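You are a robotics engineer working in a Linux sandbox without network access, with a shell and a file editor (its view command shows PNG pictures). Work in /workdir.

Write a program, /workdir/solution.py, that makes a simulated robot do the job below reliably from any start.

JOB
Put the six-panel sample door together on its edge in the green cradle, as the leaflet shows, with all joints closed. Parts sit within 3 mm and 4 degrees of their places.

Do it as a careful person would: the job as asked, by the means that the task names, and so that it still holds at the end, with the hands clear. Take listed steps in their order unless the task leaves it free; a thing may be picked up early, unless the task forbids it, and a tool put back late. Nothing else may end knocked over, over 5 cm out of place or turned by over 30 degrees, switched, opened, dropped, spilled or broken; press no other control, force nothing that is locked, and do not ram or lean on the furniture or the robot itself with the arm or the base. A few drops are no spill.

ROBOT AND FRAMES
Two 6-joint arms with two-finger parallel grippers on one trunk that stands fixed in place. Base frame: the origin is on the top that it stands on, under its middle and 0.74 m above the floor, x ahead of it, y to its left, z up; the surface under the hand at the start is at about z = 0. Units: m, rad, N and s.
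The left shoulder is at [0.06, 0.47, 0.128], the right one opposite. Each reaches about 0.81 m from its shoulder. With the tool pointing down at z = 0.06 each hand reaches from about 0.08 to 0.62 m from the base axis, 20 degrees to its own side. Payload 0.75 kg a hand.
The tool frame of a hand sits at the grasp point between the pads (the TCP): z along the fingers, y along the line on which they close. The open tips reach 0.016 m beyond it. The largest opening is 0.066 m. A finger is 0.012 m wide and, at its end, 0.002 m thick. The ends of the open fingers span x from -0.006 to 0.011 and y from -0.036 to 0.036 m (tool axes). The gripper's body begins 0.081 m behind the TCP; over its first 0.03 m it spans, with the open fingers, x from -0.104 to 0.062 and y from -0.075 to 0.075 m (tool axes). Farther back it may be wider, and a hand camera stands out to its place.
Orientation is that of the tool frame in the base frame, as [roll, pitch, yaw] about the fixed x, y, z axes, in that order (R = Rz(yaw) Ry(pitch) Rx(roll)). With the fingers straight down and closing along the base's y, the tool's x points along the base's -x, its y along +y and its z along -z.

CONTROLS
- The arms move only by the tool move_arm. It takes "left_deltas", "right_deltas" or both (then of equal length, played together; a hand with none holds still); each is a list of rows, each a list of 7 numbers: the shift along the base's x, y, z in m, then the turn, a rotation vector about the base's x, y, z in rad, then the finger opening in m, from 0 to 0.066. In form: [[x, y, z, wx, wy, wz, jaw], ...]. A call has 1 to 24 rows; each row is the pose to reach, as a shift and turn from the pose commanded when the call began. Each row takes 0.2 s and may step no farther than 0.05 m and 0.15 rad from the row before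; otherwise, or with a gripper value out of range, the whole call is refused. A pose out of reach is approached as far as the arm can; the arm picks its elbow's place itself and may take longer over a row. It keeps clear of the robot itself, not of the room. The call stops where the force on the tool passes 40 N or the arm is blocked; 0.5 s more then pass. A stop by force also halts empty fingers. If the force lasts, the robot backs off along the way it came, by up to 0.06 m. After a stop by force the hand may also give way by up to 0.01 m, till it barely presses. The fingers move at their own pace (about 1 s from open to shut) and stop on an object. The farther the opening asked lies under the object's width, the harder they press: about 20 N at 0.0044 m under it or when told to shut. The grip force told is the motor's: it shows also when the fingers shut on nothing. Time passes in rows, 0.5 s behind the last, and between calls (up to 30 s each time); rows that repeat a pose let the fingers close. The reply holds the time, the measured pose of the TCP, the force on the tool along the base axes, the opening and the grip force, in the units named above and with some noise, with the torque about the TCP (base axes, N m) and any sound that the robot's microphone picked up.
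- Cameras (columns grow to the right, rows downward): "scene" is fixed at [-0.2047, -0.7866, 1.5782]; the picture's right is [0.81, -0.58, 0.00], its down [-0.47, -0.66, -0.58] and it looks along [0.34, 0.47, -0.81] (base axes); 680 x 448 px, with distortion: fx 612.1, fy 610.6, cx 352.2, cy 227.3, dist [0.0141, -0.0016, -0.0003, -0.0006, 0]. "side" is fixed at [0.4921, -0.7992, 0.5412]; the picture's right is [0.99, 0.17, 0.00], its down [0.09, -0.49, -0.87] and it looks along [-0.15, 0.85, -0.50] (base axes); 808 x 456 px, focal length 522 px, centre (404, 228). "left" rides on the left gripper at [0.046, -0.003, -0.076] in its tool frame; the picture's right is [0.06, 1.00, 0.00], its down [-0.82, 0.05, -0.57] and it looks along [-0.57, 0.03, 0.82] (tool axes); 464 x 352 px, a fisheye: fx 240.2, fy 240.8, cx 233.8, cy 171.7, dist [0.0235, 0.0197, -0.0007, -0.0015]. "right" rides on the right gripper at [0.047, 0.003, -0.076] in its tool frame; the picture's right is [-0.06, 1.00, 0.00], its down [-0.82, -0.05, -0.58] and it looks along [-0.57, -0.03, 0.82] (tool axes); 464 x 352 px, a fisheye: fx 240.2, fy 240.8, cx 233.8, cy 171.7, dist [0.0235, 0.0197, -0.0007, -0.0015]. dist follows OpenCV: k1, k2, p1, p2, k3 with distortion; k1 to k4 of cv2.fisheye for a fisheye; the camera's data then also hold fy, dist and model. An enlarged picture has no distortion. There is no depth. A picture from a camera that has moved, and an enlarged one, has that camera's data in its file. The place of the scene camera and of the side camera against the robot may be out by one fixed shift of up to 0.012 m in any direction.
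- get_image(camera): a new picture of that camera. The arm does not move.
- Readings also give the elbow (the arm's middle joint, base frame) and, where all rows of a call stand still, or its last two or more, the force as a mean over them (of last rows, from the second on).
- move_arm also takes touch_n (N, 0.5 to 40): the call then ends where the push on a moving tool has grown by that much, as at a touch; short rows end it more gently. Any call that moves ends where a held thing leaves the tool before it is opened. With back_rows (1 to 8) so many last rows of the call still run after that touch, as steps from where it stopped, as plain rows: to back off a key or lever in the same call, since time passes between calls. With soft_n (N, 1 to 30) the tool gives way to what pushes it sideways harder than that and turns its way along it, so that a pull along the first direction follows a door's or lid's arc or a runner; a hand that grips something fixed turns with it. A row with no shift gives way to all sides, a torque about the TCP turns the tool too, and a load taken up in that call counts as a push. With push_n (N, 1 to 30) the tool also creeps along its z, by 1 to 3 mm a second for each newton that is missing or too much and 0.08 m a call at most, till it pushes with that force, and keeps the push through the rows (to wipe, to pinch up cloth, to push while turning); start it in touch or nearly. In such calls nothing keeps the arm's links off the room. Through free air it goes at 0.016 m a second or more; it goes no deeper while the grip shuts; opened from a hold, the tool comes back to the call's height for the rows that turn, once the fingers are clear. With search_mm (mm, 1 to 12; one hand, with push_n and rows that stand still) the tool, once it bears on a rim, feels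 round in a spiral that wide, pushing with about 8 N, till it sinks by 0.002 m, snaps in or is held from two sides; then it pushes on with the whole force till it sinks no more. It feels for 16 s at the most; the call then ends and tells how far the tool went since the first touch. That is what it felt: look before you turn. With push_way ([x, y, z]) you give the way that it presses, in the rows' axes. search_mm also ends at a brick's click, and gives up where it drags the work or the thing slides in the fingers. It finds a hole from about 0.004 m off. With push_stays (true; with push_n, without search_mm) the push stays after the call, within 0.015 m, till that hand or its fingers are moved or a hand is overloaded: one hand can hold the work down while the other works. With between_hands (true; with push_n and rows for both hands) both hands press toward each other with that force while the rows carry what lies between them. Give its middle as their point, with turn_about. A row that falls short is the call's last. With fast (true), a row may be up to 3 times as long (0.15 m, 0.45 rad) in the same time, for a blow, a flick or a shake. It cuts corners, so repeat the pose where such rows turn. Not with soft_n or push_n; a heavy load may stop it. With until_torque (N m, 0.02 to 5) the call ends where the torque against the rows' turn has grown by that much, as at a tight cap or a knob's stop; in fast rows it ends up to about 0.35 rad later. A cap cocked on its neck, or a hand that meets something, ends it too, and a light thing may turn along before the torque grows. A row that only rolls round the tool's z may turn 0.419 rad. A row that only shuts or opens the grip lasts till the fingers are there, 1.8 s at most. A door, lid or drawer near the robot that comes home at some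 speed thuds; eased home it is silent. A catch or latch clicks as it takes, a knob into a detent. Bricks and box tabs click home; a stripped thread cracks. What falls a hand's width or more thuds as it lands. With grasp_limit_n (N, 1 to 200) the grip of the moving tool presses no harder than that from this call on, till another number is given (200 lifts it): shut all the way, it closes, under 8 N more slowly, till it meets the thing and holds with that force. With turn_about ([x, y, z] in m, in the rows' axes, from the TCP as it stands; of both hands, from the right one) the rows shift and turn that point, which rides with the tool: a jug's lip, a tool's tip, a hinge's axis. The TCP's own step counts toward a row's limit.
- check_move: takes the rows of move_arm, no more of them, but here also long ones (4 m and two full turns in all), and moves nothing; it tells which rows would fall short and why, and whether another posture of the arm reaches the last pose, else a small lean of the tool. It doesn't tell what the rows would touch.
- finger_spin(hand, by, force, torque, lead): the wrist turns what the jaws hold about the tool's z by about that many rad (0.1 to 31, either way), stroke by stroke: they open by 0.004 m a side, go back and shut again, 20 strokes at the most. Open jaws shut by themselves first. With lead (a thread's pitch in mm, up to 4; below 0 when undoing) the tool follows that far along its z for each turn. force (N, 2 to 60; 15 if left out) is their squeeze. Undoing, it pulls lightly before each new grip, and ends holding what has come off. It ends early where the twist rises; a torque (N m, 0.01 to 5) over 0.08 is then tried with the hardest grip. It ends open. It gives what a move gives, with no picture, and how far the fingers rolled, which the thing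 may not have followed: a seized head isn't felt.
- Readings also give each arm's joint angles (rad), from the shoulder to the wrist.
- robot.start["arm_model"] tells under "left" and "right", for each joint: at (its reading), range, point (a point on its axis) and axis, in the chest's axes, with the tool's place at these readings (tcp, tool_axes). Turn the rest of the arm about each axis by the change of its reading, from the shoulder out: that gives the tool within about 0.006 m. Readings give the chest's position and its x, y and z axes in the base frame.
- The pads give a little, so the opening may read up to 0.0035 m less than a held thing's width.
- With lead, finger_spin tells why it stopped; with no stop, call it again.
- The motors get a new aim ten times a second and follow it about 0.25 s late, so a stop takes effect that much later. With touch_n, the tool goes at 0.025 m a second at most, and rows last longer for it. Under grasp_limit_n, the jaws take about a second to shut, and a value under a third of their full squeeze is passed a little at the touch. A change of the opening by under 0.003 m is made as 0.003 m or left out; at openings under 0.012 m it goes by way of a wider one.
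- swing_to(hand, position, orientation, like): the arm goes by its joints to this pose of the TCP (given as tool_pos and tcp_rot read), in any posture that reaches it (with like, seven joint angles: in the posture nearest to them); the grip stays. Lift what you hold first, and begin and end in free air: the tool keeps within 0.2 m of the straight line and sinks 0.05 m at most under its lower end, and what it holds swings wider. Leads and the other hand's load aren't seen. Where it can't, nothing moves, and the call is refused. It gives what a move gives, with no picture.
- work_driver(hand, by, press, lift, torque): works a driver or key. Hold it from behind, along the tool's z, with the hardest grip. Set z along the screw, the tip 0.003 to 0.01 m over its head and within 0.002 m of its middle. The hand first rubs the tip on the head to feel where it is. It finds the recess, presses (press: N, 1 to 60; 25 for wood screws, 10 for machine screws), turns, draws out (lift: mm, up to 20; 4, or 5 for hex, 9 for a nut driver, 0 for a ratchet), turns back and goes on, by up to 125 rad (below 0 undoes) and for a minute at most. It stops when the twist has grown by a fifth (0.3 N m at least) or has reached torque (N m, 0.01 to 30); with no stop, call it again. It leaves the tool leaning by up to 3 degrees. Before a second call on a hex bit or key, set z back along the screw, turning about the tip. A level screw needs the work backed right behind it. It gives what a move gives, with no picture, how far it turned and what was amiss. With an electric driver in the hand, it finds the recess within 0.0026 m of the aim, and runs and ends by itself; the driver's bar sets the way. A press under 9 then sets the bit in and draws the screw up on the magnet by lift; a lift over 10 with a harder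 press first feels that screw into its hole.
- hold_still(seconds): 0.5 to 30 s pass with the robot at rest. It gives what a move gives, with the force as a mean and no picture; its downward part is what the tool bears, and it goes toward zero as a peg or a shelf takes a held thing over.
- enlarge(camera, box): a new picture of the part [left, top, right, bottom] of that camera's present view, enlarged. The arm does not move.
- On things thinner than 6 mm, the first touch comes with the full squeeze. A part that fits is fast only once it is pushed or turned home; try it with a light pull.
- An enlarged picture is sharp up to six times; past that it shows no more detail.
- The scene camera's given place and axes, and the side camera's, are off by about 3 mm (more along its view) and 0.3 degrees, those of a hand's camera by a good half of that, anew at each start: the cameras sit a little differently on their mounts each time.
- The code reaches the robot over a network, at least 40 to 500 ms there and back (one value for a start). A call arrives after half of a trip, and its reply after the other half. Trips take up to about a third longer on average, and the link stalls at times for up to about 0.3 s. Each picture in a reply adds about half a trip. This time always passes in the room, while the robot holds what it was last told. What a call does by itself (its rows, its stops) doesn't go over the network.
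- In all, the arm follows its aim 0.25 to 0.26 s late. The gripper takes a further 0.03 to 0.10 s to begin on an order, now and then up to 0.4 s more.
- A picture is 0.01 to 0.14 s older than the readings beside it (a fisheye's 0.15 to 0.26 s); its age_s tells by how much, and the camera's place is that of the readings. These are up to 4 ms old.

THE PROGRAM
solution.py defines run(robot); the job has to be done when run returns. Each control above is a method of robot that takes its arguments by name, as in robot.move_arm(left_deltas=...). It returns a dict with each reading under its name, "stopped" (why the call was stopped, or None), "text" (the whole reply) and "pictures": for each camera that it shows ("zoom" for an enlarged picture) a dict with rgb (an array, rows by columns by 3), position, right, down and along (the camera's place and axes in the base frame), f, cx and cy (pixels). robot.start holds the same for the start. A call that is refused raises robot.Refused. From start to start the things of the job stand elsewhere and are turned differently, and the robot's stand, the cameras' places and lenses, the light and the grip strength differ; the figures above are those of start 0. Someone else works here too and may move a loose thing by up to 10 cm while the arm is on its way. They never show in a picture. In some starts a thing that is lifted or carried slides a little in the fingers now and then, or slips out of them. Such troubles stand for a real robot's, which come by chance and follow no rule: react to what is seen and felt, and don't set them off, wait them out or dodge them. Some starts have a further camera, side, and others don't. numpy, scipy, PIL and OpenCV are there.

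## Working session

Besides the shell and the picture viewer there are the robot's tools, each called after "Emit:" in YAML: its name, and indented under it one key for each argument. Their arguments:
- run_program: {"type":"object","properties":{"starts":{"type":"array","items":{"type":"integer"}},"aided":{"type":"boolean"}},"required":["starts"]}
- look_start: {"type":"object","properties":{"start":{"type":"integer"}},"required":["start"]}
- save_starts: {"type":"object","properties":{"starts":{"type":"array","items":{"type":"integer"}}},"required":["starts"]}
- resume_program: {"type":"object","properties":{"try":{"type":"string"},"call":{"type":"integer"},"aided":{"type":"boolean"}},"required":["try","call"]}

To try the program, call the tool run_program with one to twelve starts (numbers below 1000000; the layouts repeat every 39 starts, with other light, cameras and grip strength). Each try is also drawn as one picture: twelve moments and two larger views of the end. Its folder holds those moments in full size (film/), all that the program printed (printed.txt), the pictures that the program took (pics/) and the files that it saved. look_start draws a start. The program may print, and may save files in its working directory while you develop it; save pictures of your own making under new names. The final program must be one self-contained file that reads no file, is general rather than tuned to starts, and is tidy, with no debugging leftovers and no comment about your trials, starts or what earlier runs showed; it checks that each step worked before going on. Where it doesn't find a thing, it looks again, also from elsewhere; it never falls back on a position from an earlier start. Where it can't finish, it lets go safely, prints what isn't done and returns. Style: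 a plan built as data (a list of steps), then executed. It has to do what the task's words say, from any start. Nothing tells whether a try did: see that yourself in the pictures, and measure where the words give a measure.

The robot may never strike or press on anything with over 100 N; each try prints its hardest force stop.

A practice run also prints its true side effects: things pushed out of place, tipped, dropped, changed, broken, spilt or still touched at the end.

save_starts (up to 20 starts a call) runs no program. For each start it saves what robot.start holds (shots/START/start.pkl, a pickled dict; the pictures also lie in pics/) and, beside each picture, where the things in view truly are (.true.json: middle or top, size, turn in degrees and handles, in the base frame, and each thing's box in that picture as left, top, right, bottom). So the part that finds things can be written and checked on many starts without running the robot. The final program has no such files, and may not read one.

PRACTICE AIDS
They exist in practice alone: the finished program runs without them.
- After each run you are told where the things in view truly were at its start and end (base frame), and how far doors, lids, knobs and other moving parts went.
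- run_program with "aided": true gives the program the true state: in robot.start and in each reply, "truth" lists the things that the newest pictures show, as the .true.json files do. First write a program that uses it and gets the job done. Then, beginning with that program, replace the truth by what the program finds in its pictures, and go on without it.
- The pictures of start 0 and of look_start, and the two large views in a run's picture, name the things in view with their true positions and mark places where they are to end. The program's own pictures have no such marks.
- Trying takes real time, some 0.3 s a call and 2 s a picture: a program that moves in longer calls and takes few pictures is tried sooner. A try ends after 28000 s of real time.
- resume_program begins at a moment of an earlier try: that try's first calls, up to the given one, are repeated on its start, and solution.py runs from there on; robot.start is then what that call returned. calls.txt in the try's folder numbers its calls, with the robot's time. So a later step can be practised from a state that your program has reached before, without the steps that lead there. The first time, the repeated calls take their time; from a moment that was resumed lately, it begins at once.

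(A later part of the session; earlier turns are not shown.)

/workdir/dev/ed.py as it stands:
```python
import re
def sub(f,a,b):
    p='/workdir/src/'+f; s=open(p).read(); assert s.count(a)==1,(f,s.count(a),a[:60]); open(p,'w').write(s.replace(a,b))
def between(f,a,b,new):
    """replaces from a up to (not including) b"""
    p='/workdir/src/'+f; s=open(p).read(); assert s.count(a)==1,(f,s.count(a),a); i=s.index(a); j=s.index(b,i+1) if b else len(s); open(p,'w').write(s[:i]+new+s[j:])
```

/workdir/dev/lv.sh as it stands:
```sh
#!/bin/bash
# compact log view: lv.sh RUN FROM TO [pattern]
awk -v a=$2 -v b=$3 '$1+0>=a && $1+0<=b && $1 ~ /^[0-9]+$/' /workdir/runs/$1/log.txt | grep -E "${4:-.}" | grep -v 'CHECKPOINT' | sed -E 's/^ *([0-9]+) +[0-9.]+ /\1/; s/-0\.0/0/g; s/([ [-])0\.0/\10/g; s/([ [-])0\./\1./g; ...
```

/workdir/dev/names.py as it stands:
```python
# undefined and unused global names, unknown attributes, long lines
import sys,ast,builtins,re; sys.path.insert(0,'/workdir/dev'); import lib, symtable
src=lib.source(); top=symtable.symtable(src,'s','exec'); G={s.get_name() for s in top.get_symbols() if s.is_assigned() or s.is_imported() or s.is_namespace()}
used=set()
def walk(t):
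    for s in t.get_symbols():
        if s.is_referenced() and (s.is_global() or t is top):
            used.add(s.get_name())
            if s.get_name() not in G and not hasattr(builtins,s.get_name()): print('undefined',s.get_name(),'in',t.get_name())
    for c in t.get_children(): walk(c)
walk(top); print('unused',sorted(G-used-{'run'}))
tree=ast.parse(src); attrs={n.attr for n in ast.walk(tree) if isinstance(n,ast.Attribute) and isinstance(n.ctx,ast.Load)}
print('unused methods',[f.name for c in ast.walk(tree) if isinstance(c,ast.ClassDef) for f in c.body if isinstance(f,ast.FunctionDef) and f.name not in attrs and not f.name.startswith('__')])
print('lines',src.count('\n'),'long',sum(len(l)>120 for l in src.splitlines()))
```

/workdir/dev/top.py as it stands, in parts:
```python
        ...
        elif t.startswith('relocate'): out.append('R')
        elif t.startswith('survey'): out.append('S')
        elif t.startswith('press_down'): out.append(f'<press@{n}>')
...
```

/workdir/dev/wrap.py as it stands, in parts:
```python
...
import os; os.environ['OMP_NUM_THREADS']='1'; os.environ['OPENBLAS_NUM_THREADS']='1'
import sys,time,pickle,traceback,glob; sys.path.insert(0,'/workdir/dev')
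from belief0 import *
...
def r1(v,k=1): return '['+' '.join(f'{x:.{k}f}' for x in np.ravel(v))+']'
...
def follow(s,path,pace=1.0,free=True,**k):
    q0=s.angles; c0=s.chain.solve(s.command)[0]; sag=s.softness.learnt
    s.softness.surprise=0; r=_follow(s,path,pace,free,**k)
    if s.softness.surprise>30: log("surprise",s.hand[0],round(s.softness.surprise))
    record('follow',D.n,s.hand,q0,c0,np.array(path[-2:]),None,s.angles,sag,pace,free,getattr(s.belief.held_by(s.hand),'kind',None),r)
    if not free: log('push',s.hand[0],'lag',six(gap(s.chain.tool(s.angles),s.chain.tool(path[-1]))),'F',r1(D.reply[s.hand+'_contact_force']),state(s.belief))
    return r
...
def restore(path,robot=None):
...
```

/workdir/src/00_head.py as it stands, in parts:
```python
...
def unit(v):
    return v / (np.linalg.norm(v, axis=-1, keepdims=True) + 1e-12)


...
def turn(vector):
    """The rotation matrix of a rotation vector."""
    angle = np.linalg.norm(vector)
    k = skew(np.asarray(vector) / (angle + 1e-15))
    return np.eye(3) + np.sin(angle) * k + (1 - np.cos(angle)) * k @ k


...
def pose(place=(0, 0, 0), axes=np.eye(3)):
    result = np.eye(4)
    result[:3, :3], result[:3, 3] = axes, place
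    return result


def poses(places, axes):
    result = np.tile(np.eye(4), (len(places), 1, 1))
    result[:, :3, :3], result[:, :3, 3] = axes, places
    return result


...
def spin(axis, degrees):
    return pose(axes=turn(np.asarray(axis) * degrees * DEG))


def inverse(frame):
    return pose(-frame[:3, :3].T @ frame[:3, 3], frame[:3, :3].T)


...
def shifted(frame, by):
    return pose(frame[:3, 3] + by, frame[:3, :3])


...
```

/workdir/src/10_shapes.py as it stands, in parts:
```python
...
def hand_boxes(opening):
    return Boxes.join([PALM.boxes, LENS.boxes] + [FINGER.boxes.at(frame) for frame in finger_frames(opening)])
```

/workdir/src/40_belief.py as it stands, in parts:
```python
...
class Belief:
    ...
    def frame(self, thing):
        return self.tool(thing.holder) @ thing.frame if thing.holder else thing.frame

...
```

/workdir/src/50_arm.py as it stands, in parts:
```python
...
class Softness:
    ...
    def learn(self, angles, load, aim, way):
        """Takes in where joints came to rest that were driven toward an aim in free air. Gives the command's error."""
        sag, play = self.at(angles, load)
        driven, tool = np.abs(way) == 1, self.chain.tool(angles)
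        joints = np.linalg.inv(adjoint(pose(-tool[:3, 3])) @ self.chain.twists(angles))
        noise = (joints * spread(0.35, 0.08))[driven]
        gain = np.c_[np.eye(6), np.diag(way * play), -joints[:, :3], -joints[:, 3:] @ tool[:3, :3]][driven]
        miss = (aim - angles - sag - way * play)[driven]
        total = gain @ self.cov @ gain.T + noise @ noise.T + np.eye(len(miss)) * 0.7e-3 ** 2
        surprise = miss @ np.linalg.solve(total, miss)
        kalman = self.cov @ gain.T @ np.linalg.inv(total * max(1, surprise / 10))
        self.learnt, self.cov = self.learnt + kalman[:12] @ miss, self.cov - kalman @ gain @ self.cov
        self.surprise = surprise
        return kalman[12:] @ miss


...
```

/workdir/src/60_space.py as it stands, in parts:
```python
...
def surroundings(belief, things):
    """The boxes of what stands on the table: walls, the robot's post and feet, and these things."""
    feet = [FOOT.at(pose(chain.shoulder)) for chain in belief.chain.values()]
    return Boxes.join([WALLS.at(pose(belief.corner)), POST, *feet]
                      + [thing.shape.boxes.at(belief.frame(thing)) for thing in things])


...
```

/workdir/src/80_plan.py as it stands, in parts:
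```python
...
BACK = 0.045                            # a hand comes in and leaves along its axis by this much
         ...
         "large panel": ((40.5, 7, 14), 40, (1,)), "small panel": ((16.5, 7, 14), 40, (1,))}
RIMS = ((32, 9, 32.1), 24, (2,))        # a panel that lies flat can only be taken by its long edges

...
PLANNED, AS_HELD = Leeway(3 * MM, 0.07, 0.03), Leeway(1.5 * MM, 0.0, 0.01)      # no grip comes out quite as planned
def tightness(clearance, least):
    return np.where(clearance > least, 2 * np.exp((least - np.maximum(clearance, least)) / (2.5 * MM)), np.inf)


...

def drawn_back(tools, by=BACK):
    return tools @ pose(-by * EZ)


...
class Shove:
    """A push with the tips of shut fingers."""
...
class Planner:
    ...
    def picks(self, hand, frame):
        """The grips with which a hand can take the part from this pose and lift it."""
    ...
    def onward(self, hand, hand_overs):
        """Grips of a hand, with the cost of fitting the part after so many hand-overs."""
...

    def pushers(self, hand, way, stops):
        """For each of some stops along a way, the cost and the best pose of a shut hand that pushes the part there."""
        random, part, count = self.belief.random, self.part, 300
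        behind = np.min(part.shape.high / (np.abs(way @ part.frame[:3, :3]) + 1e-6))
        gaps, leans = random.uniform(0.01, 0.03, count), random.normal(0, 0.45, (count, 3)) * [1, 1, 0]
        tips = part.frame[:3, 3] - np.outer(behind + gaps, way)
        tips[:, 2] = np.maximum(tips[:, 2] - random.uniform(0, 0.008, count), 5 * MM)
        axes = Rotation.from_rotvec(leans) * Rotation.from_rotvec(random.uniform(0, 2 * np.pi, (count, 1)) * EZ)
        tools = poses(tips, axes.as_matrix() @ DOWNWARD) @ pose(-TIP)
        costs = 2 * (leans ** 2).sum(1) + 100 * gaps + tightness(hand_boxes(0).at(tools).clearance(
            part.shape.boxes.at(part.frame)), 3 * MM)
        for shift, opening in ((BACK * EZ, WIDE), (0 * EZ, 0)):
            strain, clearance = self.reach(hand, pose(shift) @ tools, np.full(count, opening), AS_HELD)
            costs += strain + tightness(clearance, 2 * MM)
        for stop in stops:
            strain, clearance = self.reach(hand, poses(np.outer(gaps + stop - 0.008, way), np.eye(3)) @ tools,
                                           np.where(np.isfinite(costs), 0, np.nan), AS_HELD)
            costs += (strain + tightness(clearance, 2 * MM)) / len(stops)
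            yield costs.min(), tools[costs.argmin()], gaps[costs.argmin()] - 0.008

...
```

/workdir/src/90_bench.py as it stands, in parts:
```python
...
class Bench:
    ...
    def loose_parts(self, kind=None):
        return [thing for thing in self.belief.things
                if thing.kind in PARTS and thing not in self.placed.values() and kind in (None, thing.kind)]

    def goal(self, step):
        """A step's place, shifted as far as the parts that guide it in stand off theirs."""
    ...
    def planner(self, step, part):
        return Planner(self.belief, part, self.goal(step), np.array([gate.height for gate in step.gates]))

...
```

```bash
cd /workdir; cat > /tmp/e.py <<'EOF'
import sys; sys.path.insert(0,'/workdir/dev')
from ed import *
sub('80_plan.py','RIMS = ((32, 9, 32.1), 24, (2,))','RIMS = ((32, 11, 32.1), 24, (2,))')
between('80_plan.py','    def pushers(self',None,'''    def pushes(self, hand, way, stops):
        """For each stop along a way that a shut hand can push the part to, the best push."""
        random, part, count = self.belief.random, self.part, 1200
        facing = np.abs(way @ part.frame[:3, :3]) + 1e-6
        face = np.argmin(part.shape.high / facing)
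        gaps, leans = random.uniform(0.01, 0.03, count), random.normal(0, 0.4, (count, 3)) * [1, 1, 0]
        tips = part.frame[:3, 3] - np.outer(part.shape.high[face] / facing[face] + gaps, way)
        tips[:, 2] = np.maximum(tips[:, 2] - random.uniform(0, 0.008, count), 5 * MM)
        axes = Rotation.from_rotvec(leans) * Rotation.from_rotvec(random.uniform(0, 2 * np.pi, (count, 1)) * EZ)
        tools = poses(tips, axes.as_matrix() @ DOWNWARD) @ pose(-TIP)
        costs = 2 * (leans ** 2).sum(1) + 100 * gaps + 60 * (1 - facing[face])
        costs += tightness(hand_boxes(0).at(tools).clearance(part.shape.boxes.at(part.frame)), 3 * MM)

        def effort(shifts, opening):
            strain, clearance = self.reach(hand, poses(shifts, np.eye(3)) @ tools,
                                           np.where(np.isfinite(costs), opening, np.nan), AS_HELD)
            return strain + tightness(clearance, 2 * MM)

        costs += effort([0 * EZ], 0)
        costs += effort([BACK * EZ], WIDE)
        for stop in stops:
            costs += effort(np.outer(gaps + stop - 0.008, way), 0) / len(stops)
            best = costs.argmin()
            if costs[best] == np.inf:
                return
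            yield Shove(costs[best], hand, inverse(part.frame) @ tools[best], way, stop, gaps[best] - 0.008)

    def shove(self):
        """The best push over the table, toward a spot where the part can be taken."""
        part, best, stops = self.part, Shove(np.inf), np.arange(21) * 0.02
        around = surroundings(self.belief, [thing for thing in self.belief.things if thing is not part])
        for angle in range(0, 360, 15):
            way = turn(angle * DEG * EZ) @ unit(self.goal[:3, 0] * [1, 1, 0])
            frames = poses(np.outer(stops, way), np.eye(3)) @ part.frame
            room = np.minimum(part.shape.boxes.at(frames).clearance(around, 0.08),
                              np.minimum(frames[:, 0, 3] - 0.08, frames[:, 1, 3] + 0.55))       # the table's edges
            free = np.cumprod(room[1:] > min(room[0], 8 * MM) - 1.5 * MM - 0.02 * stops[1:]).sum()
            pushes = [push for hand in HANDS if free for push in self.pushes(hand, way, stops[1:1 + min(free, 6)])]
            for end in range(free, 0, -2) if pushes else ():
                push = min((push for push in pushes if push.far <= stops[end]), key=lambda push: push.cost - 150 * push.far)
                ease = min(self.picks(hand, frames[end]).cost.min(initial=25) for hand in HANDS)
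                reach = min(np.linalg.norm(chain.shoulder - frames[end, :3, 3]) for chain in self.belief.chain.values())
                cost = (0.3 * push.cost + ease - 60 * room[end] + 15 * abs(reach - 0.42) + 25 * stops[end] - 15 * push.far
                        + 0.5 * self.belief.random.normal())
                if cost < best.cost:
                    best = replace(push, cost=cost)
        return best
''')
EOF
python /tmp/e.py
cat > /tmp/t.py <<'EOF'
import sys; sys.path.insert(0,'/workdir/dev')
from wrap import *
def sim(job,step,part):
  for k in range(7):
    t0=time.time(); P=job.planner(step,part); pk=[P.picks(h,part.frame).cost.min(initial=99) for h in HANDS]
    print(' ',r1(part.frame[:3,3]*1e3,0),r1(pk),end=' ')
    if min(pk)<99: print(); break
    s=P.shove(); print(f'{s.cost:.1f}',s.hand,s.hand and r1(s.way,2),s.far,f'{time.time()-t0:.1f}s',flush=True)
    if not s.hand: break
    part.frame=shifted(part.frame,s.way*s.far)
job=restore('/workdir/runs/030_start4/ck/13.pkl'); B=job.belief; step=PLAN[13]; sim(job,step,job.loose_parts(step.kind)[0])
job=restore('/workdir/runs/030_start4/ck/9_18_565.pkl'); step=PLAN[9]; sim(job,step,job.loose_parts(step.kind)[0])
job=restore('/workdir/runs/023_start11/ck/9.pkl'); step=PLAN[9]; sim(job,step,job.loose_parts(step.kind)[0])
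job=restore('/workdir/runs/025_start29/ck/2x.pkl'); step=PLAN[2]; sim(job,step,job.loose_parts(step.kind)[1])
for xy in ((.15,0),(.25,-.15),(.35,0),(.6,-.3),(.2,-.45)):
  job=restore(f'/workdir/runs/025_start17/ck/6.pkl'); B=job.belief; step=PLAN[6]; part=job.loose_parts(step.kind)[0]; part.frame=pose([*xy,.007])@spin(EZ,70)@FLAT[0]; print(xy); sim(job,step,part)
EOF
python /tmp/t.py
```

```text
  [475 -17 10] [99.0 99.0] 29.3 right [-0.26 0.96 0.00] 0.02 6.6s
  [470 2 10] [99.0 99.0] 29.5 left [0.00 -1.00 0.00] 0.04 6.2s
  [470 -38 10] [99.0 99.0] 29.0 left [0.00 -1.00 0.00] 0.02 6.0s
  [470 -58 10] [99.0 99.0] 29.6 right [-0.00 1.00 0.00] 0.04 6.2s
  [470 -18 10] [99.0 99.0] 29.2 left [0.00 -1.00 0.00] 0.02 6.1s
  [470 -38 10] [99.0 99.0] 29.1 left [0.00 -1.00 0.00] 0.02 6.3s
  [470 -58 10] [99.0 99.0] 29.7 right [-0.00 1.00 0.00] 0.04 5.6s
  [519 209 11] [1.5 99.0] 
  [646 230 12] [99.0 99.0] 24.6 left [0.25 0.97 0.00] 0.04 3.9s
  [656 269 12] [99.0 99.0] 12.0 left [-0.86 -0.51 0.00] 0.1 5.9s
  [570 218 12] [1.4 99.0] 
  [246 306 10] [99.0 99.0] 3.1 left [1.00 -0.00 0.00] 0.08 5.1s
  [326 306 10] [0.8 99.0] 
(0.15, 0)
  [150 0 7] [4.1 3.9] 
(0.25, -0.15)
  [250 -150 7] [99.0 99.0] 3.6 right [-0.97 0.26 0.00] 0.02 15.4s
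  [231 -145 7] [99.0 1.9] 
(0.35, 0)
  [350 0 7] [99.0 99.0] 6.5 right [0.26 0.97 0.00] 0.04 25.6s
  [360 39 7] [99.0 99.0] 8.8 right [0.50 0.87 0.00] 0.02 18.6s
  [370 56 7] [99.0 99.0] 9.0 left [0.71 0.71 0.00] 0.02 10.2s
  [384 70 7] [99.0 99.0] inf None None 0 4.9s
(0.6, -0.3)
  [600 -300 7] [99.0 99.0] 5.5 right [-0.50 -0.87 0.00] 0.02 16.6s
  [590 -317 7] [99.0 99.0] 6.7 right [-0.71 -0.71 0.00] 0.02 17.1s
  [576 -331 7] [99.0 99.0] 10.2 right [-0.97 0.26 0.00] 0.02 14.5s
  [557 -326 7] [99.0 99.0] inf None None 0 3.6s
(0.2, -0.45)
  [200 -450 7] [99.0 99.0] 8.7 right [0.26 0.97 0.00] 0.06 4.5s
  [215 -392 7] [99.0 2.2] 
```

```bash
cd /workdir; cat > /tmp/e.py <<'EOF'
import sys; sys.path.insert(0,'/workdir/dev')
from ed import *
sub('80_plan.py','''def drawn_back(tools''','''def levelled(shape, frame):
    """The nearest pose in which a shape lies square on the table."""
    axis = np.abs(frame[2, :3]).argmax()
    up = frame[:3, axis] * np.sign(frame[2, axis])
    return pose([*frame[:2, 3], shape.high[axis]], turn(unit(np.cross(up, EZ)) * np.arccos(min(up[2], 1))) @ frame[:3, :3])


def drawn_back(tools''')
sub('80_plan.py','self.picks(hand, frames[end]).cost.min(initial=25) for hand in HANDS)','self.picks(hand, levelled(part.shape, frames[end])).cost.min(initial=25) for hand in HANDS)')
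EOF
python /tmp/e.py; sed -i '/^job=restore(.*9_18_565/,$d' /tmp/t.py; python /tmp/t.py; cp dev/driver.py solution.py; echo 15 > dev/steps.txt; echo "dict(seed=1,p=[.25]*15)" > dev/drops.txt; python dev/names.py
```

```text
  [475 -17 10] [99.0 99.0] 7.4 right [-0.00 1.00 0.00] 0.08 7.8s
  [475 63 10] [99.0 99.0] 9.9 left [0.00 -1.00 0.00] 0.12 6.6s
  [476 -57 10] [99.0 99.0] 7.7 left [0.00 -1.00 0.00] 0.02 7.4s
  [476 -77 10] [99.0 99.0] 8.8 right [0.25 0.97 0.00] 0.04 6.4s
  [486 -39 10] [99.0 99.0] 6.6 left [0.00 -1.00 0.00] 0.02 3.9s
  [486 -59 10] [99.0 99.0] 5.8 left [0.00 -1.00 0.00] 0.02 3.7s
  [486 -79 10] [99.0 99.0] 8.0 right [-0.00 1.00 0.00] 0.04 3.4s
unused []
unused methods []
lines 2585 long 19
```

```bash
cd /workdir; cat > /tmp/t.py <<'EOF'
import sys; sys.path.insert(0,'/workdir/dev')
from wrap import *
job=restore('/workdir/runs/030_start4/ck/13.pkl'); B=job.belief; step=PLAN[13]; part=job.loose_parts(step.kind)[0]
part.frame=levelled(part.shape,part.frame); P=job.planner(step,part)
for x in (.478,.49,.5):
  print('x',x)
  for y in np.arange(-.16,.25,.04):
    part.frame[:2,3]=x,y
    print(' ',round(y,2),r1([P.picks(h,part.frame).cost.min(initial=99) for h in HANDS],0),[(h[0],s,max([p.far for p in P.pushes(h,s*EY,np.arange(1,7)*.02)],default=0)*100//1) for s in (1,-1) for h in HANDS].__repr__().replace('np.float64',''))
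  break
part.frame[:2,3]=.48,-.08
rng=np.random.default_rng(0); n=20000
for y in (0.02,0,-.02,-.05):
  leans=rng.normal(0,.4,(n,3))*[1,1,0]; axes=Rotation.from_rotvec(leans)*Rotation.from_rotvec(rng.uniform(0,2*np.pi,(n,1))*EZ)
  tools=poses(np.tile([.48,y,.006],(n,1)),axes.as_matrix()@DOWNWARD)@pose(-TIP)
  s,c=P.reach('right',tools,np.zeros(n),AS_HELD); ok=np.isfinite(s)&(c>.002); s2,c2=P.reach('right',pose(BACK*EZ)@tools,np.where(ok,WIDE,np.nan),AS_HELD)
  s3,c3=P.reach('right',pose(BACK*EZ)@tools,np.where(ok,0,np.nan),AS_HELD)
  print(y,np.isfinite(s).mean(),ok.mean(),(np.isfinite(s2)&(c2>.002)).mean(),(np.isfinite(s3)&(c3>.002)).mean(),r1(tools[ok][:,:3,2].mean(0),2))
EOF
python /tmp/t.py
```

```text
x 0.478
  -0.16 [99 3] [('l', 1, 0), ('r', 1, (12.0)), ('l', -1, 0), ('r', -1, (12.0))]
  -0.12 [99 99] [('l', 1, 0), ('r', 1, (12.0)), ('l', -1, 0), ('r', -1, (12.0))]
  -0.08 [99 99] [('l', 1, 0), ('r', 1, (12.0)), ('l', -1, 0), ('r', -1, 0)]
  -0.04 [99 99] [('l', 1, 0), ('r', 1, (10.0)), ('l', -1, (2.0)), ('r', -1, 0)]
  0.0 [99 99] [('l', 1, 0), ('r', 1, (4.0)), ('l', -1, (8.0)), ('r', -1, 0)]
  0.04 [99 99] [('l', 1, 0), ('r', 1, (2.0)), ('l', -1, (12.0)), ('r', -1, 0)]
  0.08 [99 99] [('l', 1, (12.0)), ('r', 1, 0), ('l', -1, (12.0)), ('r', -1, 0)]
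  0.12 [99 99] [('l', 1, (12.0)), ('r', 1, 0), ('l', -1, (12.0)), ('r', -1, 0)]
  0.16 [99 99] [('l', 1, (12.0)), ('r', 1, 0), ('l', -1, (12.0)), ('r', -1, 0)]
  0.2 [99 99] [('l', 1, (12.0)), ('r', 1, 0), ('l', -1, (12.0)), ('r', -1, 0)]
  0.24 [2 99] [('l', 1, (12.0)), ('r', 1, 0), ('l', -1, (12.0)), ('r', -1, 0)]
0.02 0.2191 0.0 0.0 0.0 [nan nan nan]
0 0.2728 0.00045 0.0004 0.0004 [0.04 0.33 -0.94]
-0.02 0.332 0.0035 0.0032 0.0032 [-0.01 0.33 -0.94]
-0.05 0.4282 0.02165 0.0185 0.0185 [-0.08 0.31 -0.93]/tmp/t.py:18: RuntimeWarning: Mean of empty slice.
  print(y,np.isfinite(s).mean(),ok.mean(),(np.isfinite(s2)&(c2>.002)).mean(),(np.isfinite(s3)&(c3>.002)).mean(),r1(tools[ok][:,:3,2].mean(0),2))
numpy/_core/_methods.py:136: RuntimeWarning: invalid value encountered in divide
  ret = um.true_divide(
```

Emit:
run_program:
  starts: [31,32,34,35,36,37,38,39]

```text
start 31: the program ran to its end; ended at 1771 s after 880 calls; force stops 0; side effects: none; picture: runs/031_start31/film.png
truly, at the start (base frame, m): door stile middle [0.202, 0.009, 0.01], turned -89.0 degrees; door stile middle [0.289, 0.026, 0.01], turned -85.0 degrees; end rail middle [0.247, 0.27, 0.01], turned -90.0 degrees; middle rail middle [0.424, 0.416, 0.01], turned -91.0 degrees; middle rail middle [0.354, 0.34, 0.01], turned -85.0 degrees; end rail middle [0.323, 0.482, 0.01], turned -92.0 degrees; long muntin middle [0.509, 0.287, 0.012], turned 102.0 degrees; short muntin middle [0.42, 0.562, 0.012], turned -46.0 degrees; long muntin middle [0.579, 0.465, 0.012], turned -48.0 degrees; large door panel middle [0.277, -0.288, 0.042], turned -74.0 degrees; small door panel middle [0.185, -0.315, 0.042], turned -74.0 degrees; large door panel middle [0.231, -0.301, 0.042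], turned -74.0 degrees; large door panel middle [0.456, -0.304, 0.042], turned -111.0 degrees; small door panel middle [0.501, -0.321, 0.042], turned -111.0 degrees; large door panel middle [0.411, -0.287, 0.042], turned -111.0 degrees; panel rest middle [0.231, -0.301, 0.01], turned -74.0 degrees
truly, at the end (base frame, m): door stile middle [0.403, 0.02, 0.186], turned -90.0 degrees; door stile middle [0.403, 0.02, 0.028], turned -90.0 degrees; end rail middle [0.403, 0.202, 0.107], turned -90.0 degrees; middle rail middle [0.403, -0.024, 0.107], turned -90.0 degrees; middle rail middle [0.403, 0.064, 0.107], turned -90.0 degrees; end rail middle [0.403, -0.162, 0.107], turned 90.0 degrees; long muntin middle [0.403, 0.133, 0.107], turned 90.0 degrees; short muntin middle [0.403, 0.021, 0.107], turned -90.0 degrees; long muntin middle [0.403, -0.092, 0.107], turned 90.0 degrees; large door panel middle [0.403, 0.132, 0.069], turned 90.0 degrees; small door panel middle [0.403, 0.02, 0.069], turned 90.0 degrees; large door panel middle [0.403, 0.133, 0.144], turned -90.0 degrees; large door panel middle [0.403, -0.092, 0.069], turned -90.0 degrees; small door panel middle [0.403, 0.021, 0.144], turned -90.0 degrees; large door panel middle [0.403, -0.091, 0.144], turned -90.0 degrees; panel rest middle [0.457, -0.304, 0.01], turned -110.0 degrees
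doubtful []
calls 880 real 1518 cpu 111

start 32: the program ran to its end; ended at 1559 s after 817 calls; force stops 0; side effects: none; picture: runs/031_start32/film.png
truly, at the start (base frame, m): door stile middle [0.223, -0.001, 0.01], turned -86.0 degrees; door stile middle [0.307, 0.033, 0.01], turned -94.0 degrees; end rail middle [0.338, 0.294, 0.01], turned -95.0 degrees; middle rail middle [0.383, 0.413, 0.01], turned -88.0 degrees; middle rail middle [0.304, 0.356, 0.01], turned -87.0 degrees; end rail middle [0.296, 0.498, 0.01], turned -100.0 degrees; long muntin middle [0.493, 0.273, 0.012], turned -75.0 degrees; short muntin middle [0.472, 0.542, 0.012], turned -40.0 degrees; long muntin middle [0.613, 0.459, 0.012], turned -147.0 degrees; large door panel middle [0.31, -0.31, 0.042], turned -98.0 degrees; small door panel middle [0.215, -0.297, 0.042], turned -98.0 degrees; large door panel middle [0.263, -0.304, 0.042], turned -98.0 degrees; large door panel middle [0.461, -0.353, 0.042], turned -89.0 degrees; small door panel middle [0.509, -0.352, 0.042], turned -89.0 degrees; large door panel middle [0.413, -0.353, 0.042], turned -89.0 degrees; panel rest middle [0.263, -0.304, 0.01], turned -98.0 degrees
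truly, at the end (base frame, m): door stile middle [0.403, 0.021, 0.186], turned -90.0 degrees; door stile middle [0.403, 0.021, 0.028], turned -90.0 degrees; end rail middle [0.403, -0.161, 0.107], turned 90.0 degrees; middle rail middle [0.403, 0.065, 0.107], turned -90.0 degrees; middle rail middle [0.403, -0.023, 0.107], turned -90.0 degrees; end rail middle [0.403, 0.203, 0.107], turned -90.0 degrees; long muntin middle [0.403, 0.133, 0.107], turned -90.0 degrees; short muntin middle [0.403, 0.02, 0.107], turned 90.0 degrees; long muntin middle [0.403, -0.092, 0.107], turned -90.0 degrees; large door panel middle [0.403, -0.091, 0.144], turned 90.0 degrees; small door panel middle [0.403, 0.021, 0.144], turned 90.0 degrees; large door panel middle [0.403, 0.133, 0.144], turned -90.0 degrees; large door panel middle [0.403, 0.133, 0.069], turned 90.0 degrees; small door panel middle [0.403, 0.02, 0.069], turned -90.0 degrees; large door panel middle [0.403, -0.092, 0.069], turned -90.0 degrees; panel rest middle [0.46, -0.353, 0.01], turned -89.0 degrees
doubtful []
calls 817 real 1420 cpu 129

start 34: the program ran to its end; ended at 1265 s after 624 calls; force stops 0; side effects: none; picture: runs/031_start34/film.png
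truly, at the start (base frame, m): door stile middle [0.195, -0.002, 0.01], turned -94.0 degrees; door stile middle [0.267, -0.047, 0.01], turned -89.0 degrees; end rail middle [0.267, 0.241, 0.01], turned -92.0 degrees; middle rail middle [0.24, 0.372, 0.01], turned -91.0 degrees; middle rail middle [0.297, 0.299, 0.01], turned -91.0 degrees; end rail middle [0.269, 0.475, 0.01], turned -69.0 degrees; long muntin middle [0.436, 0.307, 0.012], turned 97.0 degrees; short muntin middle [0.425, 0.424, 0.012], turned 157.0 degrees; long muntin middle [0.562, 0.294, 0.012], turned 123.0 degrees; large door panel middle [0.288, -0.364, 0.042], turned -103.0 degrees; small door panel middle [0.195, -0.342, 0.042], turned -103.0 degrees; large door panel middle [0.242, -0.353, 0.042], turned -103.0 degrees; large door panel middle [0.497, -0.34, 0.042], turned -77.0 degrees; small door panel middle [0.543, -0.329, 0.042], turned -77.0 degrees; large door panel middle [0.45, -0.351, 0.042], turned -77.0 degrees; door leaflet middle [0.559, -0.018, 0.133], turned -91.0 degrees
truly, at the end (base frame, m): door stile middle [0.195, -0.002, 0.01], turned -94.0 degrees; door stile middle [0.353, -0.029, 0.028], turned -90.0 degrees; end rail middle [0.353, 0.153, 0.107], turned -90.0 degrees; middle rail middle [0.353, -0.073, 0.107], turned -90.0 degrees; middle rail middle [0.353, 0.015, 0.107], turned -90.0 degrees; end rail middle [0.353, -0.211, 0.107], turned 90.0 degrees; long muntin middle [0.543, 0.197, 0.013], turned -160.0 degrees; short muntin middle [0.353, -0.029, 0.107], turned -90.0 degrees; long muntin middle [0.353, 0.083, 0.107], turned -90.0 degrees; large door panel middle [0.288, -0.364, 0.042], turned -103.0 degrees; small door panel middle [0.353, -0.029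, 0.069], turned -90.0 degrees; large door panel middle [0.242, -0.353, 0.042], turned -103.0 degrees; large door panel middle [0.353, 0.084, 0.069], turned 90.0 degrees; small door panel middle [0.585, -0.321, 0.014], turned -149.0 degrees; large door panel middle [0.353, -0.141, 0.069], turned -90.0 degrees; panel rest middle [0.242, -0.353, 0.01], turned -103.0 degrees
ERR right muntin Trouble('no long muntin lies so that it can be taken and fitted')
calls 624 real 1128 cpu 140

start 35: the program ran to its end; ended at 1879 s after 1057 calls; force stops 0; side effects: none; picture: runs/031_start35/film.png
truly, at the start (base frame, m): door stile middle [0.259, 0.032, 0.01], turned -89.0 degrees; door stile middle [0.318, 0.007, 0.01], turned -89.0 degrees; end rail middle [0.336, 0.281, 0.01], turned -82.0 degrees; middle rail middle [0.292, 0.405, 0.01], turned -86.0 degrees; middle rail middle [0.274, 0.346, 0.01], turned -88.0 degrees; end rail middle [0.325, 0.479, 0.01], turned -97.0 degrees; long muntin middle [0.335, 0.554, 0.012], turned 7.0 degrees; short muntin middle [0.533, 0.467, 0.012], turned -112.0 degrees; long muntin middle [0.492, 0.05, 0.012], turned -91.0 degrees; large door panel middle [0.32, -0.34, 0.042], turned -104.0 degrees; small door panel middle [0.227, -0.317, 0.042], turned -104.0 degrees; large door panel middle [0.273, -0.329, 0.042], turned -104.0 degrees; large door panel middle [0.505, -0.32, 0.042], turned -69.0 degrees; small door panel middle [0.55, -0.303, 0.042], turned -69.0 degrees; large door panel middle [0.46, -0.337, 0.042], turned -69.0 degrees; panel rest middle [0.273, -0.329, 0.01], turned -104.0 degrees
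truly, at the end (base frame, m): door stile middle [0.403, 0.02, 0.028], turned -90.0 degrees; door stile middle [0.403, 0.019, 0.186], turned -90.0 degrees; end rail middle [0.403, -0.162, 0.107], turned 89.0 degrees; middle rail middle [0.403, 0.063, 0.107], turned -90.0 degrees; middle rail middle [0.403, -0.025, 0.107], turned -90.0 degrees; end rail middle [0.403, 0.202, 0.107], turned -90.0 degrees; long muntin middle [0.403, 0.132, 0.107], turned -90.0 degrees; short muntin middle [0.403, 0.02, 0.107], turned 90.0 degrees; long muntin middle [0.403, -0.092, 0.107], turned 90.0 degrees; large door panel middle [0.403, -0.092, 0.069], turned 90.0 degrees; small door panel middle [0.403, 0.019, 0.069], turned 90.0 degrees; large door panel middle [0.403, -0.092, 0.144], turned -90.0 degrees; large door panel middle [0.403, 0.132, 0.144], turned -90.0 degrees; small door panel middle [0.403, 0.02, 0.144], turned -90.0 degrees; large door panel middle [0.403, 0.132, 0.069], turned 90.0 degrees; panel rest middle [0.275, -0.329, 0.01], turned -103.0 degrees
doubtful []
calls 1057 real 1679 cpu 188

start 36: the program ran to its end; ended at 1900 s after 900 calls; force stops 0; side effects: none; picture: runs/031_start36/film.png
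truly, at the start (base frame, m): door stile middle [0.163, -0.036, 0.01], turned -101.0 degrees; door stile middle [0.27, 0.001, 0.01], turned -92.0 degrees; end rail middle [0.293, 0.243, 0.01], turned -95.0 degrees; middle rail middle [0.232, 0.366, 0.01], turned -88.0 degrees; middle rail middle [0.246, 0.306, 0.01], turned -92.0 degrees; end rail middle [0.334, 0.441, 0.01], turned -79.0 degrees; long muntin middle [0.571, 0.457, 0.012], turned 43.0 degrees; short muntin middle [0.512, 0.288, 0.012], turned -30.0 degrees; long muntin middle [0.468, 0.034, 0.012], turned 101.0 degrees; large door panel middle [0.291, -0.328, 0.042], turned -90.0 degrees; small door panel middle [0.195, -0.328, 0.042], turned -90.0 degrees; large door panel middle [0.243, -0.328, 0.042], turned -90.0 degrees; large door panel middle [0.409, -0.361, 0.042], turned -102.0 degrees; small door panel middle [0.456, -0.371, 0.042], turned -102.0 degrees; large door panel middle [0.362, -0.351, 0.042], turned -102.0 degrees; door leaflet middle [0.623, -0.033, 0.133], turned -89.0 degrees
truly, at the end (base frame, m): door stile middle [0.353, -0.029, 0.186], turned -90.0 degrees; door stile middle [0.353, -0.03, 0.028], turned -90.0 degrees; end rail middle [0.353, -0.211, 0.107], turned 90.0 degrees; middle rail middle [0.353, -0.073, 0.107], turned -90.0 degrees; middle rail middle [0.353, 0.015, 0.107], turned -90.0 degrees; end rail middle [0.353, 0.153, 0.107], turned -90.0 degrees; long muntin middle [0.353, 0.082, 0.107], turned -90.0 degrees; short muntin middle [0.353, -0.029, 0.107], turned -90.0 degrees; long muntin middle [0.353, -0.142, 0.107], turned -90.0 degrees; large door panel middle [0.353, 0.082, 0.144], turned -90.0 degrees; small door panel middle [0.353, -0.03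, 0.069], turned 90.0 degrees; large door panel middle [0.353, -0.142, 0.069], turned 90.0 degrees; large door panel middle [0.353, 0.083, 0.069], turned 90.0 degrees; small door panel middle [0.353, -0.029, 0.144], turned -90.0 degrees; large door panel middle [0.353, -0.141, 0.144], turned -90.0 degrees; panel rest middle [0.405, -0.36, 0.01], turned -103.0 degrees
doubtful []
calls 900 real 1635 cpu 122

start 37: the program ran to its end; ended at 1654 s after 947 calls; force stops 0; side effects: none; picture: runs/031_start37/film.png
truly, at the start (base frame, m): door stile middle [0.226, 0.002, 0.01], turned -85.0 degrees; door stile middle [0.325, 0.043, 0.01], turned -91.0 degrees; end rail middle [0.299, 0.29, 0.01], turned -91.0 degrees; middle rail middle [0.341, 0.437, 0.01], turned -88.0 degrees; middle rail middle [0.394, 0.364, 0.01], turned -106.0 degrees; end rail middle [0.317, 0.508, 0.01], turned -103.0 degrees; long muntin middle [0.456, 0.271, 0.012], turned -1.0 degrees; short muntin middle [0.552, 0.46, 0.012], turned -133.0 degrees; long muntin middle [0.62, 0.325, 0.012], turned 120.0 degrees; large door panel middle [0.25, -0.33, 0.042], turned -110.0 degrees; small door panel middle [0.16, -0.298, 0.042], turned -110.0 degrees; large door panel middle [0.205, -0.314, 0.042], turned -110.0 degrees; large door panel middle [0.445, -0.341, 0.042], turned -89.0 degrees; small door panel middle [0.493, -0.34, 0.042], turned -89.0 degrees; large door panel middle [0.397, -0.341, 0.042], turned -89.0 degrees; panel rest middle [0.205, -0.314, 0.01], turned -110.0 degrees
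truly, at the end (base frame, m): door stile middle [0.226, 0.002, 0.01], turned -85.0 degrees; door stile middle [0.544, -0.469, 0.016], turned -148.0 degrees; end rail middle [0.299, 0.29, 0.01], turned -91.0 degrees; middle rail middle [0.341, 0.437, 0.01], turned -88.0 degrees; middle rail middle [0.394, 0.364, 0.01], turned -106.0 degrees; end rail middle [0.317, 0.508, 0.01], turned -103.0 degrees; long muntin middle [0.456, 0.271, 0.012], turned -1.0 degrees; short muntin middle [0.552, 0.46, 0.012], turned -133.0 degrees; long muntin middle [0.62, 0.325, 0.012], turned 120.0 degrees; large door panel middle [0.25, -0.33, 0.042], turned -110.0 degrees; small door panel middle [0.16, -0.298, 0.042], turned -110.0 degrees; large door panel middle [0.205, -0.314, 0.042], turned -110.0 degrees; large door panel middle [0.445, -0.341, 0.042], turned -89.0 degrees; small door panel middle [0.493, -0.34, 0.042], turned -89.0 degrees; large door panel middle [0.397, -0.341, 0.042], turned -89.0 degrees; panel rest middle [0.445, -0.341, 0.01], turned -89.0 degrees
ERR bottom stile Trouble('the bottom stile does not go in')
calls 947 real 1567 cpu 211

start 38: the program ran to its end; ended at 1444 s after 769 calls; force stops 0; side effects: none; picture: runs/031_start38/film.png
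truly, at the start (base frame, m): door stile middle [0.241, 0.016, 0.01], turned -90.0 degrees; door stile middle [0.31, 0.01, 0.01], turned -90.0 degrees; end rail middle [0.384, 0.275, 0.01], turned -79.0 degrees; middle rail middle [0.285, 0.425, 0.01], turned -84.0 degrees; middle rail middle [0.31, 0.355, 0.01], turned -89.0 degrees; end rail middle [0.276, 0.494, 0.01], turned -84.0 degrees; long muntin middle [0.476, 0.407, 0.012], turned -78.0 degrees; short muntin middle [0.598, 0.434, 0.012], turned 0.0 degrees; long muntin middle [0.487, 0.553, 0.012], turned 149.0 degrees; large door panel middle [0.329, -0.294, 0.042], turned -75.0 degrees; small door panel middle [0.236, -0.319, 0.042], turned -75.0 degrees; large door panel middle [0.282, -0.306, 0.042], turned -75.0 degrees; large door panel middle [0.512, -0.335, 0.042], turned -108.0 degrees; small door panel middle [0.557, -0.35, 0.042], turned -108.0 degrees; large door panel middle [0.466, -0.32, 0.042], turned -108.0 degrees; panel rest middle [0.282, -0.306, 0.01], turned -75.0 degrees
truly, at the end (base frame, m): door stile middle [0.241, 0.017, 0.01], turned -90.0 degrees; door stile middle [0.403, 0.02, 0.028], turned -90.0 degrees; end rail middle [0.403, -0.162, 0.107], turned 90.0 degrees; middle rail middle [0.403, -0.024, 0.107], turned -90.0 degrees; middle rail middle [0.403, 0.064, 0.107], turned -90.0 degrees; end rail middle [0.403, 0.202, 0.107], turned -90.0 degrees; long muntin middle [0.403, 0.131, 0.107], turned 90.0 degrees; short muntin middle [0.403, 0.019, 0.107], turned -90.0 degrees; long muntin middle [0.403, -0.093, 0.107], turned 90.0 degrees; large door panel middle [0.403, -0.093, 0.069], turned 90.0 degrees; small door panel middle [0.403, 0.019, 0.069], turned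 -90.0 degrees; large door panel middle [0.403, 0.132, 0.069], turned -90.0 degrees; large door panel middle [0.403, 0.132, 0.144], turned -90.0 degrees; small door panel middle [0.558, -0.35, 0.042], turned -108.0 degrees; large door panel middle [0.467, -0.32, 0.042], turned -108.0 degrees; panel rest middle [0.281, -0.306, 0.01], turned -75.0 degrees
ERR upper middle panel Trouble('no small panel lies so that it can be taken and fitted')
calls 769 real 1344 cpu 171

start 39: the program ran to its end; ended at 1517 s after 852 calls; force stops 0; side effects: none; picture: runs/031_start39/film.png
truly, at the start (base frame, m): door stile middle [0.21, 0.015, 0.01], turned -96.0 degrees; door stile middle [0.308, 0.023, 0.01], turned -95.0 degrees; end rail middle [0.329, 0.29, 0.01], turned -93.0 degrees; middle rail middle [0.405, 0.41, 0.01], turned -96.0 degrees; middle rail middle [0.209, 0.345, 0.01], turned -89.0 degrees; end rail middle [0.252, 0.511, 0.01], turned -109.0 degrees; long muntin middle [0.66, 0.423, 0.012], turned 118.0 degrees; short muntin middle [0.495, 0.569, 0.012], turned 85.0 degrees; long muntin middle [0.521, -0.039, 0.012], turned -99.0 degrees; large door panel middle [0.276, -0.302, 0.042], turned -88.0 degrees; small door panel middle [0.18, -0.306, 0.042], turned -88.0 degrees; large door panel middle [0.228, -0.304, 0.042], turned -88.0 degrees; large door panel middle [0.519, -0.333, 0.042], turned -90.0 degrees; small door panel middle [0.567, -0.333, 0.042], turned -90.0 degrees; large door panel middle [0.471, -0.332, 0.042], turned -90.0 degrees; panel rest middle [0.228, -0.304, 0.01], turned -88.0 degrees
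truly, at the end (base frame, m): door stile middle [0.403, 0.019, 0.186], turned -90.0 degrees; door stile middle [0.403, 0.019, 0.028], turned -90.0 degrees; end rail middle [0.403, 0.202, 0.107], turned -90.0 degrees; middle rail middle [0.404, 0.064, 0.107], turned -90.0 degrees; middle rail middle [0.404, -0.025, 0.107], turned 90.0 degrees; end rail middle [0.404, -0.163, 0.107], turned 90.0 degrees; long muntin middle [0.403, 0.132, 0.107], turned 90.0 degrees; short muntin middle [0.404, 0.019, 0.107], turned 90.0 degrees; long muntin middle [0.403, -0.093, 0.107], turned -90.0 degrees; large door panel middle [0.403, 0.132, 0.144], turned -90.0 degrees; small door panel middle [0.403, 0.019, 0.069], turned 90.0 degrees; large door panel middle [0.403, -0.093, 0.069], turned 90.0 degrees; large door panel middle [0.403, 0.131, 0.069], turned -90.0 degrees; small door panel middle [0.404, 0.02, 0.144], turned -90.0 degrees; large door panel middle [0.404, -0.092, 0.144], turned -90.0 degrees; panel rest middle [0.228, -0.304, 0.01], turned -88.0 degrees
doubtful []
calls 852 real 1395 cpu 128
```

```bash
cd /workdir; sed -i "s/elif t.startswith('survey'): out.append('S')/elif t.startswith('survey'): out.append('S')\n        elif t.startswith('shove'): out.append('V')\n        elif t.startswith('straddle'): out.append('w')\n        elif t.startswith('put_down'): out.append('D')/; s/\"DROP\" if \"held thing\" in t/\"drop\" if \"TEST\" in t else \"DROP\" if \"held thing\" in t/" dev/top.py; python dev/top.py '031*' | sed -E 's/<lost e [a-z ]+@([0-9]+)>/<L\1>/g; s/<(drop|DROP)@([0-9]+)><L[0-9]+>/<\1\2>/g' | cut -c1-900; grep -c surprise runs/031*/log.txt; grep -h surprise runs/031*/log.txt | awk '{print $NF}' | sort -n | tr '\n' ' '
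```

```text
031_start31  |0@0 SPlH. |1@115 Pl. |2@162 Pl. |3@199 Pl. |4@235 PlH. |5@285 PrH.. |6@343 Pr..<right None ['heard: thud'] F [-0.2 0.4 -0.1]@381> |7@384 Pr.. |8@425 Pl.. |9@467 Pl<drop481>RPl.. |10@539 PlH.. |11@603 Pr<drop618>RPr.. |12@673 Pr<drop690>RPr.. |13@747 PrwH.. |14@811 PlH. end@879
031_start32  |0@0 SPlH. |1@115 Pl<drop140>RPl. |2@197 Pl. |3@231 Pl<drop245>RPl. |4@294 PlH. |5@348 PrH.. |6@410 Pr..<right None ['heard: thud'] F [-1.1 -0.3 0.0]@446> |7@451 Pr.. |8@487 Pl.. |9@528 Pl.. |10@574 PlH.. |11@635 Pr.. |12@673 Pr.. |13@712 Pr.. |14@753 PlH. end@816
031_start34  |0@0 SPlH. |1@113 Pl. |2@155 Pl. |3@187 Pl<drop201>RPl. |4@256 PlH. |5@308 PrH.. |6@365 Pr<drop382>RPr.. |7@436 Pr.. |8@475 Pl<DROP491>RPl<DROP519>RPl.. |9@580 Pl.. |10@623 <nopick@623> end@623
031_start35  |0@0 SPlH. |1@117 Pl<drop140>RPl. |2@195 Pl<drop209>RPl. |3@260 Pl. |4@294 PlH. |5@355 PrH<drop370>RPrH.. |6@440 Pr.. |7@480 Pr.. |8@519 Pl.. |9@560 Pl.. |10@602 PlH.. |11@663 Pr.. |12@703 Pr<drop719>RPrwH.. |13@792 PrwH.. |14@849 VRVRPlH<drop915>RPl..<unseated@979><L979>RPl.. end@1056
031_start36  |0@0 SPlH. |1@120 Pl. |2@163 Pl. |3@196 Pl... |4@245 PlH. |5@299 PrH<drop314>RPrH.. |6@388 Pr.. |7@429 Pr.. |8@467 Pl.. |9@510 Pl.. |10@553 PlH<drop567>RPl.. |11@626 Pr.. |12@664 Pr.. |13@704 Prw<L719>RPrwH<drop749>RPlwH.. |14@832 PlH.. end@899
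031_start37  |0@0 SPlH........<nogo@262>........<nogo@338>........<nogo@414>........<nogo@491>........<nogo@564>........<nogo@642>........<nogo@716>........<nogo@792>........<nogo@864>........<nogo@940>D end@946
031_start38  |0@0 SPlH. |1@125 Pl. |2@169 Pl<drop184>RPl. |3@230 Pl<drop244>RVRPl. |4@315 PlH. |5@370 PrH<nogo@412>... |6@452 Pr<DROP467>RPrwH..<left None ['heard: thud'] F [0.0 0.2 -1.0]@540> |7@543 Pr.. |8@579 Pl.. |9@622 Pl.. |10@665 PlH.. |11@728 Pr.. |12@768 <nopick@768> end@768
031_start39  |0@0 SPlH<drop71>RPl. |1@125 Pl. |2@166 Pl. |3@200 Pl<drop215>RPl. |4@265 PlH.. |5@329 PrH.. |6@386 Pr..<right None ['heard: thud'] F [-0.9 0.2 -0.2]@422> |7@425 Pr.. |8@466 Pl<drop482>RPl.. |9@542 Pl<drop557>RPl.. |10@612 Pr.. |11@654 Pr.. |12@694 Pr.. |13@735 Pr.. |14@773 PlH... end@851
runs/031_start31/log.txt:11
runs/031_start32/log.txt:2
runs/031_start34/log.txt:2
runs/031_start35/log.txt:2
runs/031_start36/log.txt:7
runs/031_start37/log.txt:4
runs/031_start38/log.txt:10
runs/031_start39/log.txt:9
30 30 30 30 31 31 31 31 31 31 31 31 31 31 32 32 33 33 33 34 34 34 34 34 35 35 35 36 36 36 37 37 38 39 39 39 39 40 40 41 42 43 44 52 53 55 56 
```

```bash
cd /workdir; python - <<'EOF'
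import sys; sys.path.insert(0,'/workdir/dev')
from ed import *
sub('50_arm.py','''        self.surprise = surprise
''','')
EOF
sed -i 's/^    s.softness.surprise=0; r=_follow/    r=_follow/; /if s.softness.surprise>30/d' dev/wrap.py
W=150 bash dev/lv.sh 031_start37 60 150 | grep -v -E 'jaw' | head -60; ls runs/031_start37/ov | sed -n 1,30p | tr '\n' ' '
```

```text
123 track_down
149find_groove stile
149 stripes stile
0151.jpg 0155.jpg 0160.jpg 0163.jpg 0167.jpg 0171.jpg 0173.jpg 0176.jpg 0179.jpg 0182.jpg 0186.jpg 0189.jpg 0191.jpg 0192.jpg 0194.jpg 0195.jpg 0199.jpg 0200.jpg 0202.jpg 0203.jpg 0208.jpg 0209.jpg 0211.jpg 0212.jpg 0216.jpg 0217.jpg 0219.jpg 0220.jpg 0223.jpg 0224.jpg 
```

```bash
cd /workdir; cat > /tmp/t.py <<'EOF'
import sys; sys.path.insert(0,'/workdir/dev')
from wrap import *
for a in ('031_start34/ck/10x','031_start38/ck/12x'):
    job=restore(f'/workdir/runs/{a}.pkl'); B=job.belief; step=PLAN[len(job.placed)]; print(a,step.name,B.corner)
    for t in B.things:
        if t.place is None: print('  ',t.kind,r1(t.frame[:3,3]*1e3,0),'x',r1(t.frame[:3,0],2),'up',r1(t.frame[2,:3],2))
    for part in job.loose_parts(step.kind):
        P=job.planner(step,part); print([len(P.picks(h,part.frame)) for h in HANDS],[len(P.onward(h,0)) for h in HANDS], part.shape.boxes.at(part.frame).clearance(surroundings(B,[t for t in B.things if t is not part])))
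EOF
python /tmp/t.py
```

```text
031_start34/ck/10x right muntin [0.73 0.57 0.  ]
   cradle [347 -29 0] x [-0.01 -1.00 0.00] up [0.00 0.00 1.00]
   leaflet [552 -19 8] x [-0.03 -1.00 -0.00] up [-0.00 0.02 1.00]
   rest [233 -352 -0] x [0.23 0.97 0.00] up [0.00 0.00 1.00]
   large panel [279 -363 43] x [0.24 0.97 0.00] up [0.00 0.02 1.00]
   large panel [235 -351 39] x [0.23 0.97 -0.01] up [-0.01 0.01 1.00]
   rest [487 -340 -0] x [-0.23 0.97 0.00] up [0.00 0.00 1.00]
   stile [189 -1 10] x [-0.07 -1.00 0.00] up [0.00 -1.00 -0.00]
   small panel [577 -321 13] x [-0.83 -0.50 0.26] up [0.26 0.96 0.04]
   long muntin [538 195 13] x [0.95 0.32 -0.01] up [-0.01 0.99 0.16]
[0, 0] [96, 96] [-0.03]
031_start38/ck/12x upper middle panel [0.77 0.63 0.  ]
   cradle [398 26 -0] x [0.02 -1.00 -0.00] up [-0.00 -0.00 1.00]
   leaflet [626 16 8] x [-0.11 -0.99 -0.00] up [-0.00 0.02 1.00]
   rest [514 -326 -1] x [0.30 0.95 -0.00] up [-0.00 -0.00 1.00]
   large panel [471 -303 42] x [0.28 0.96 0.00] up [0.00 0.02 1.00]
   rest [284 -302 -0] x [-0.28 0.96 0.00] up [0.00 0.00 1.00]
   stile [236 19 11] x [0.02 -1.00 -0.00] up [-0.00 -1.00 -0.00]
   small panel [461 -334 42] x [0.27 0.96 0.01] up [0.01 -0.02 -1.00]
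[0, 0] [96, 96] [-0.01]
```

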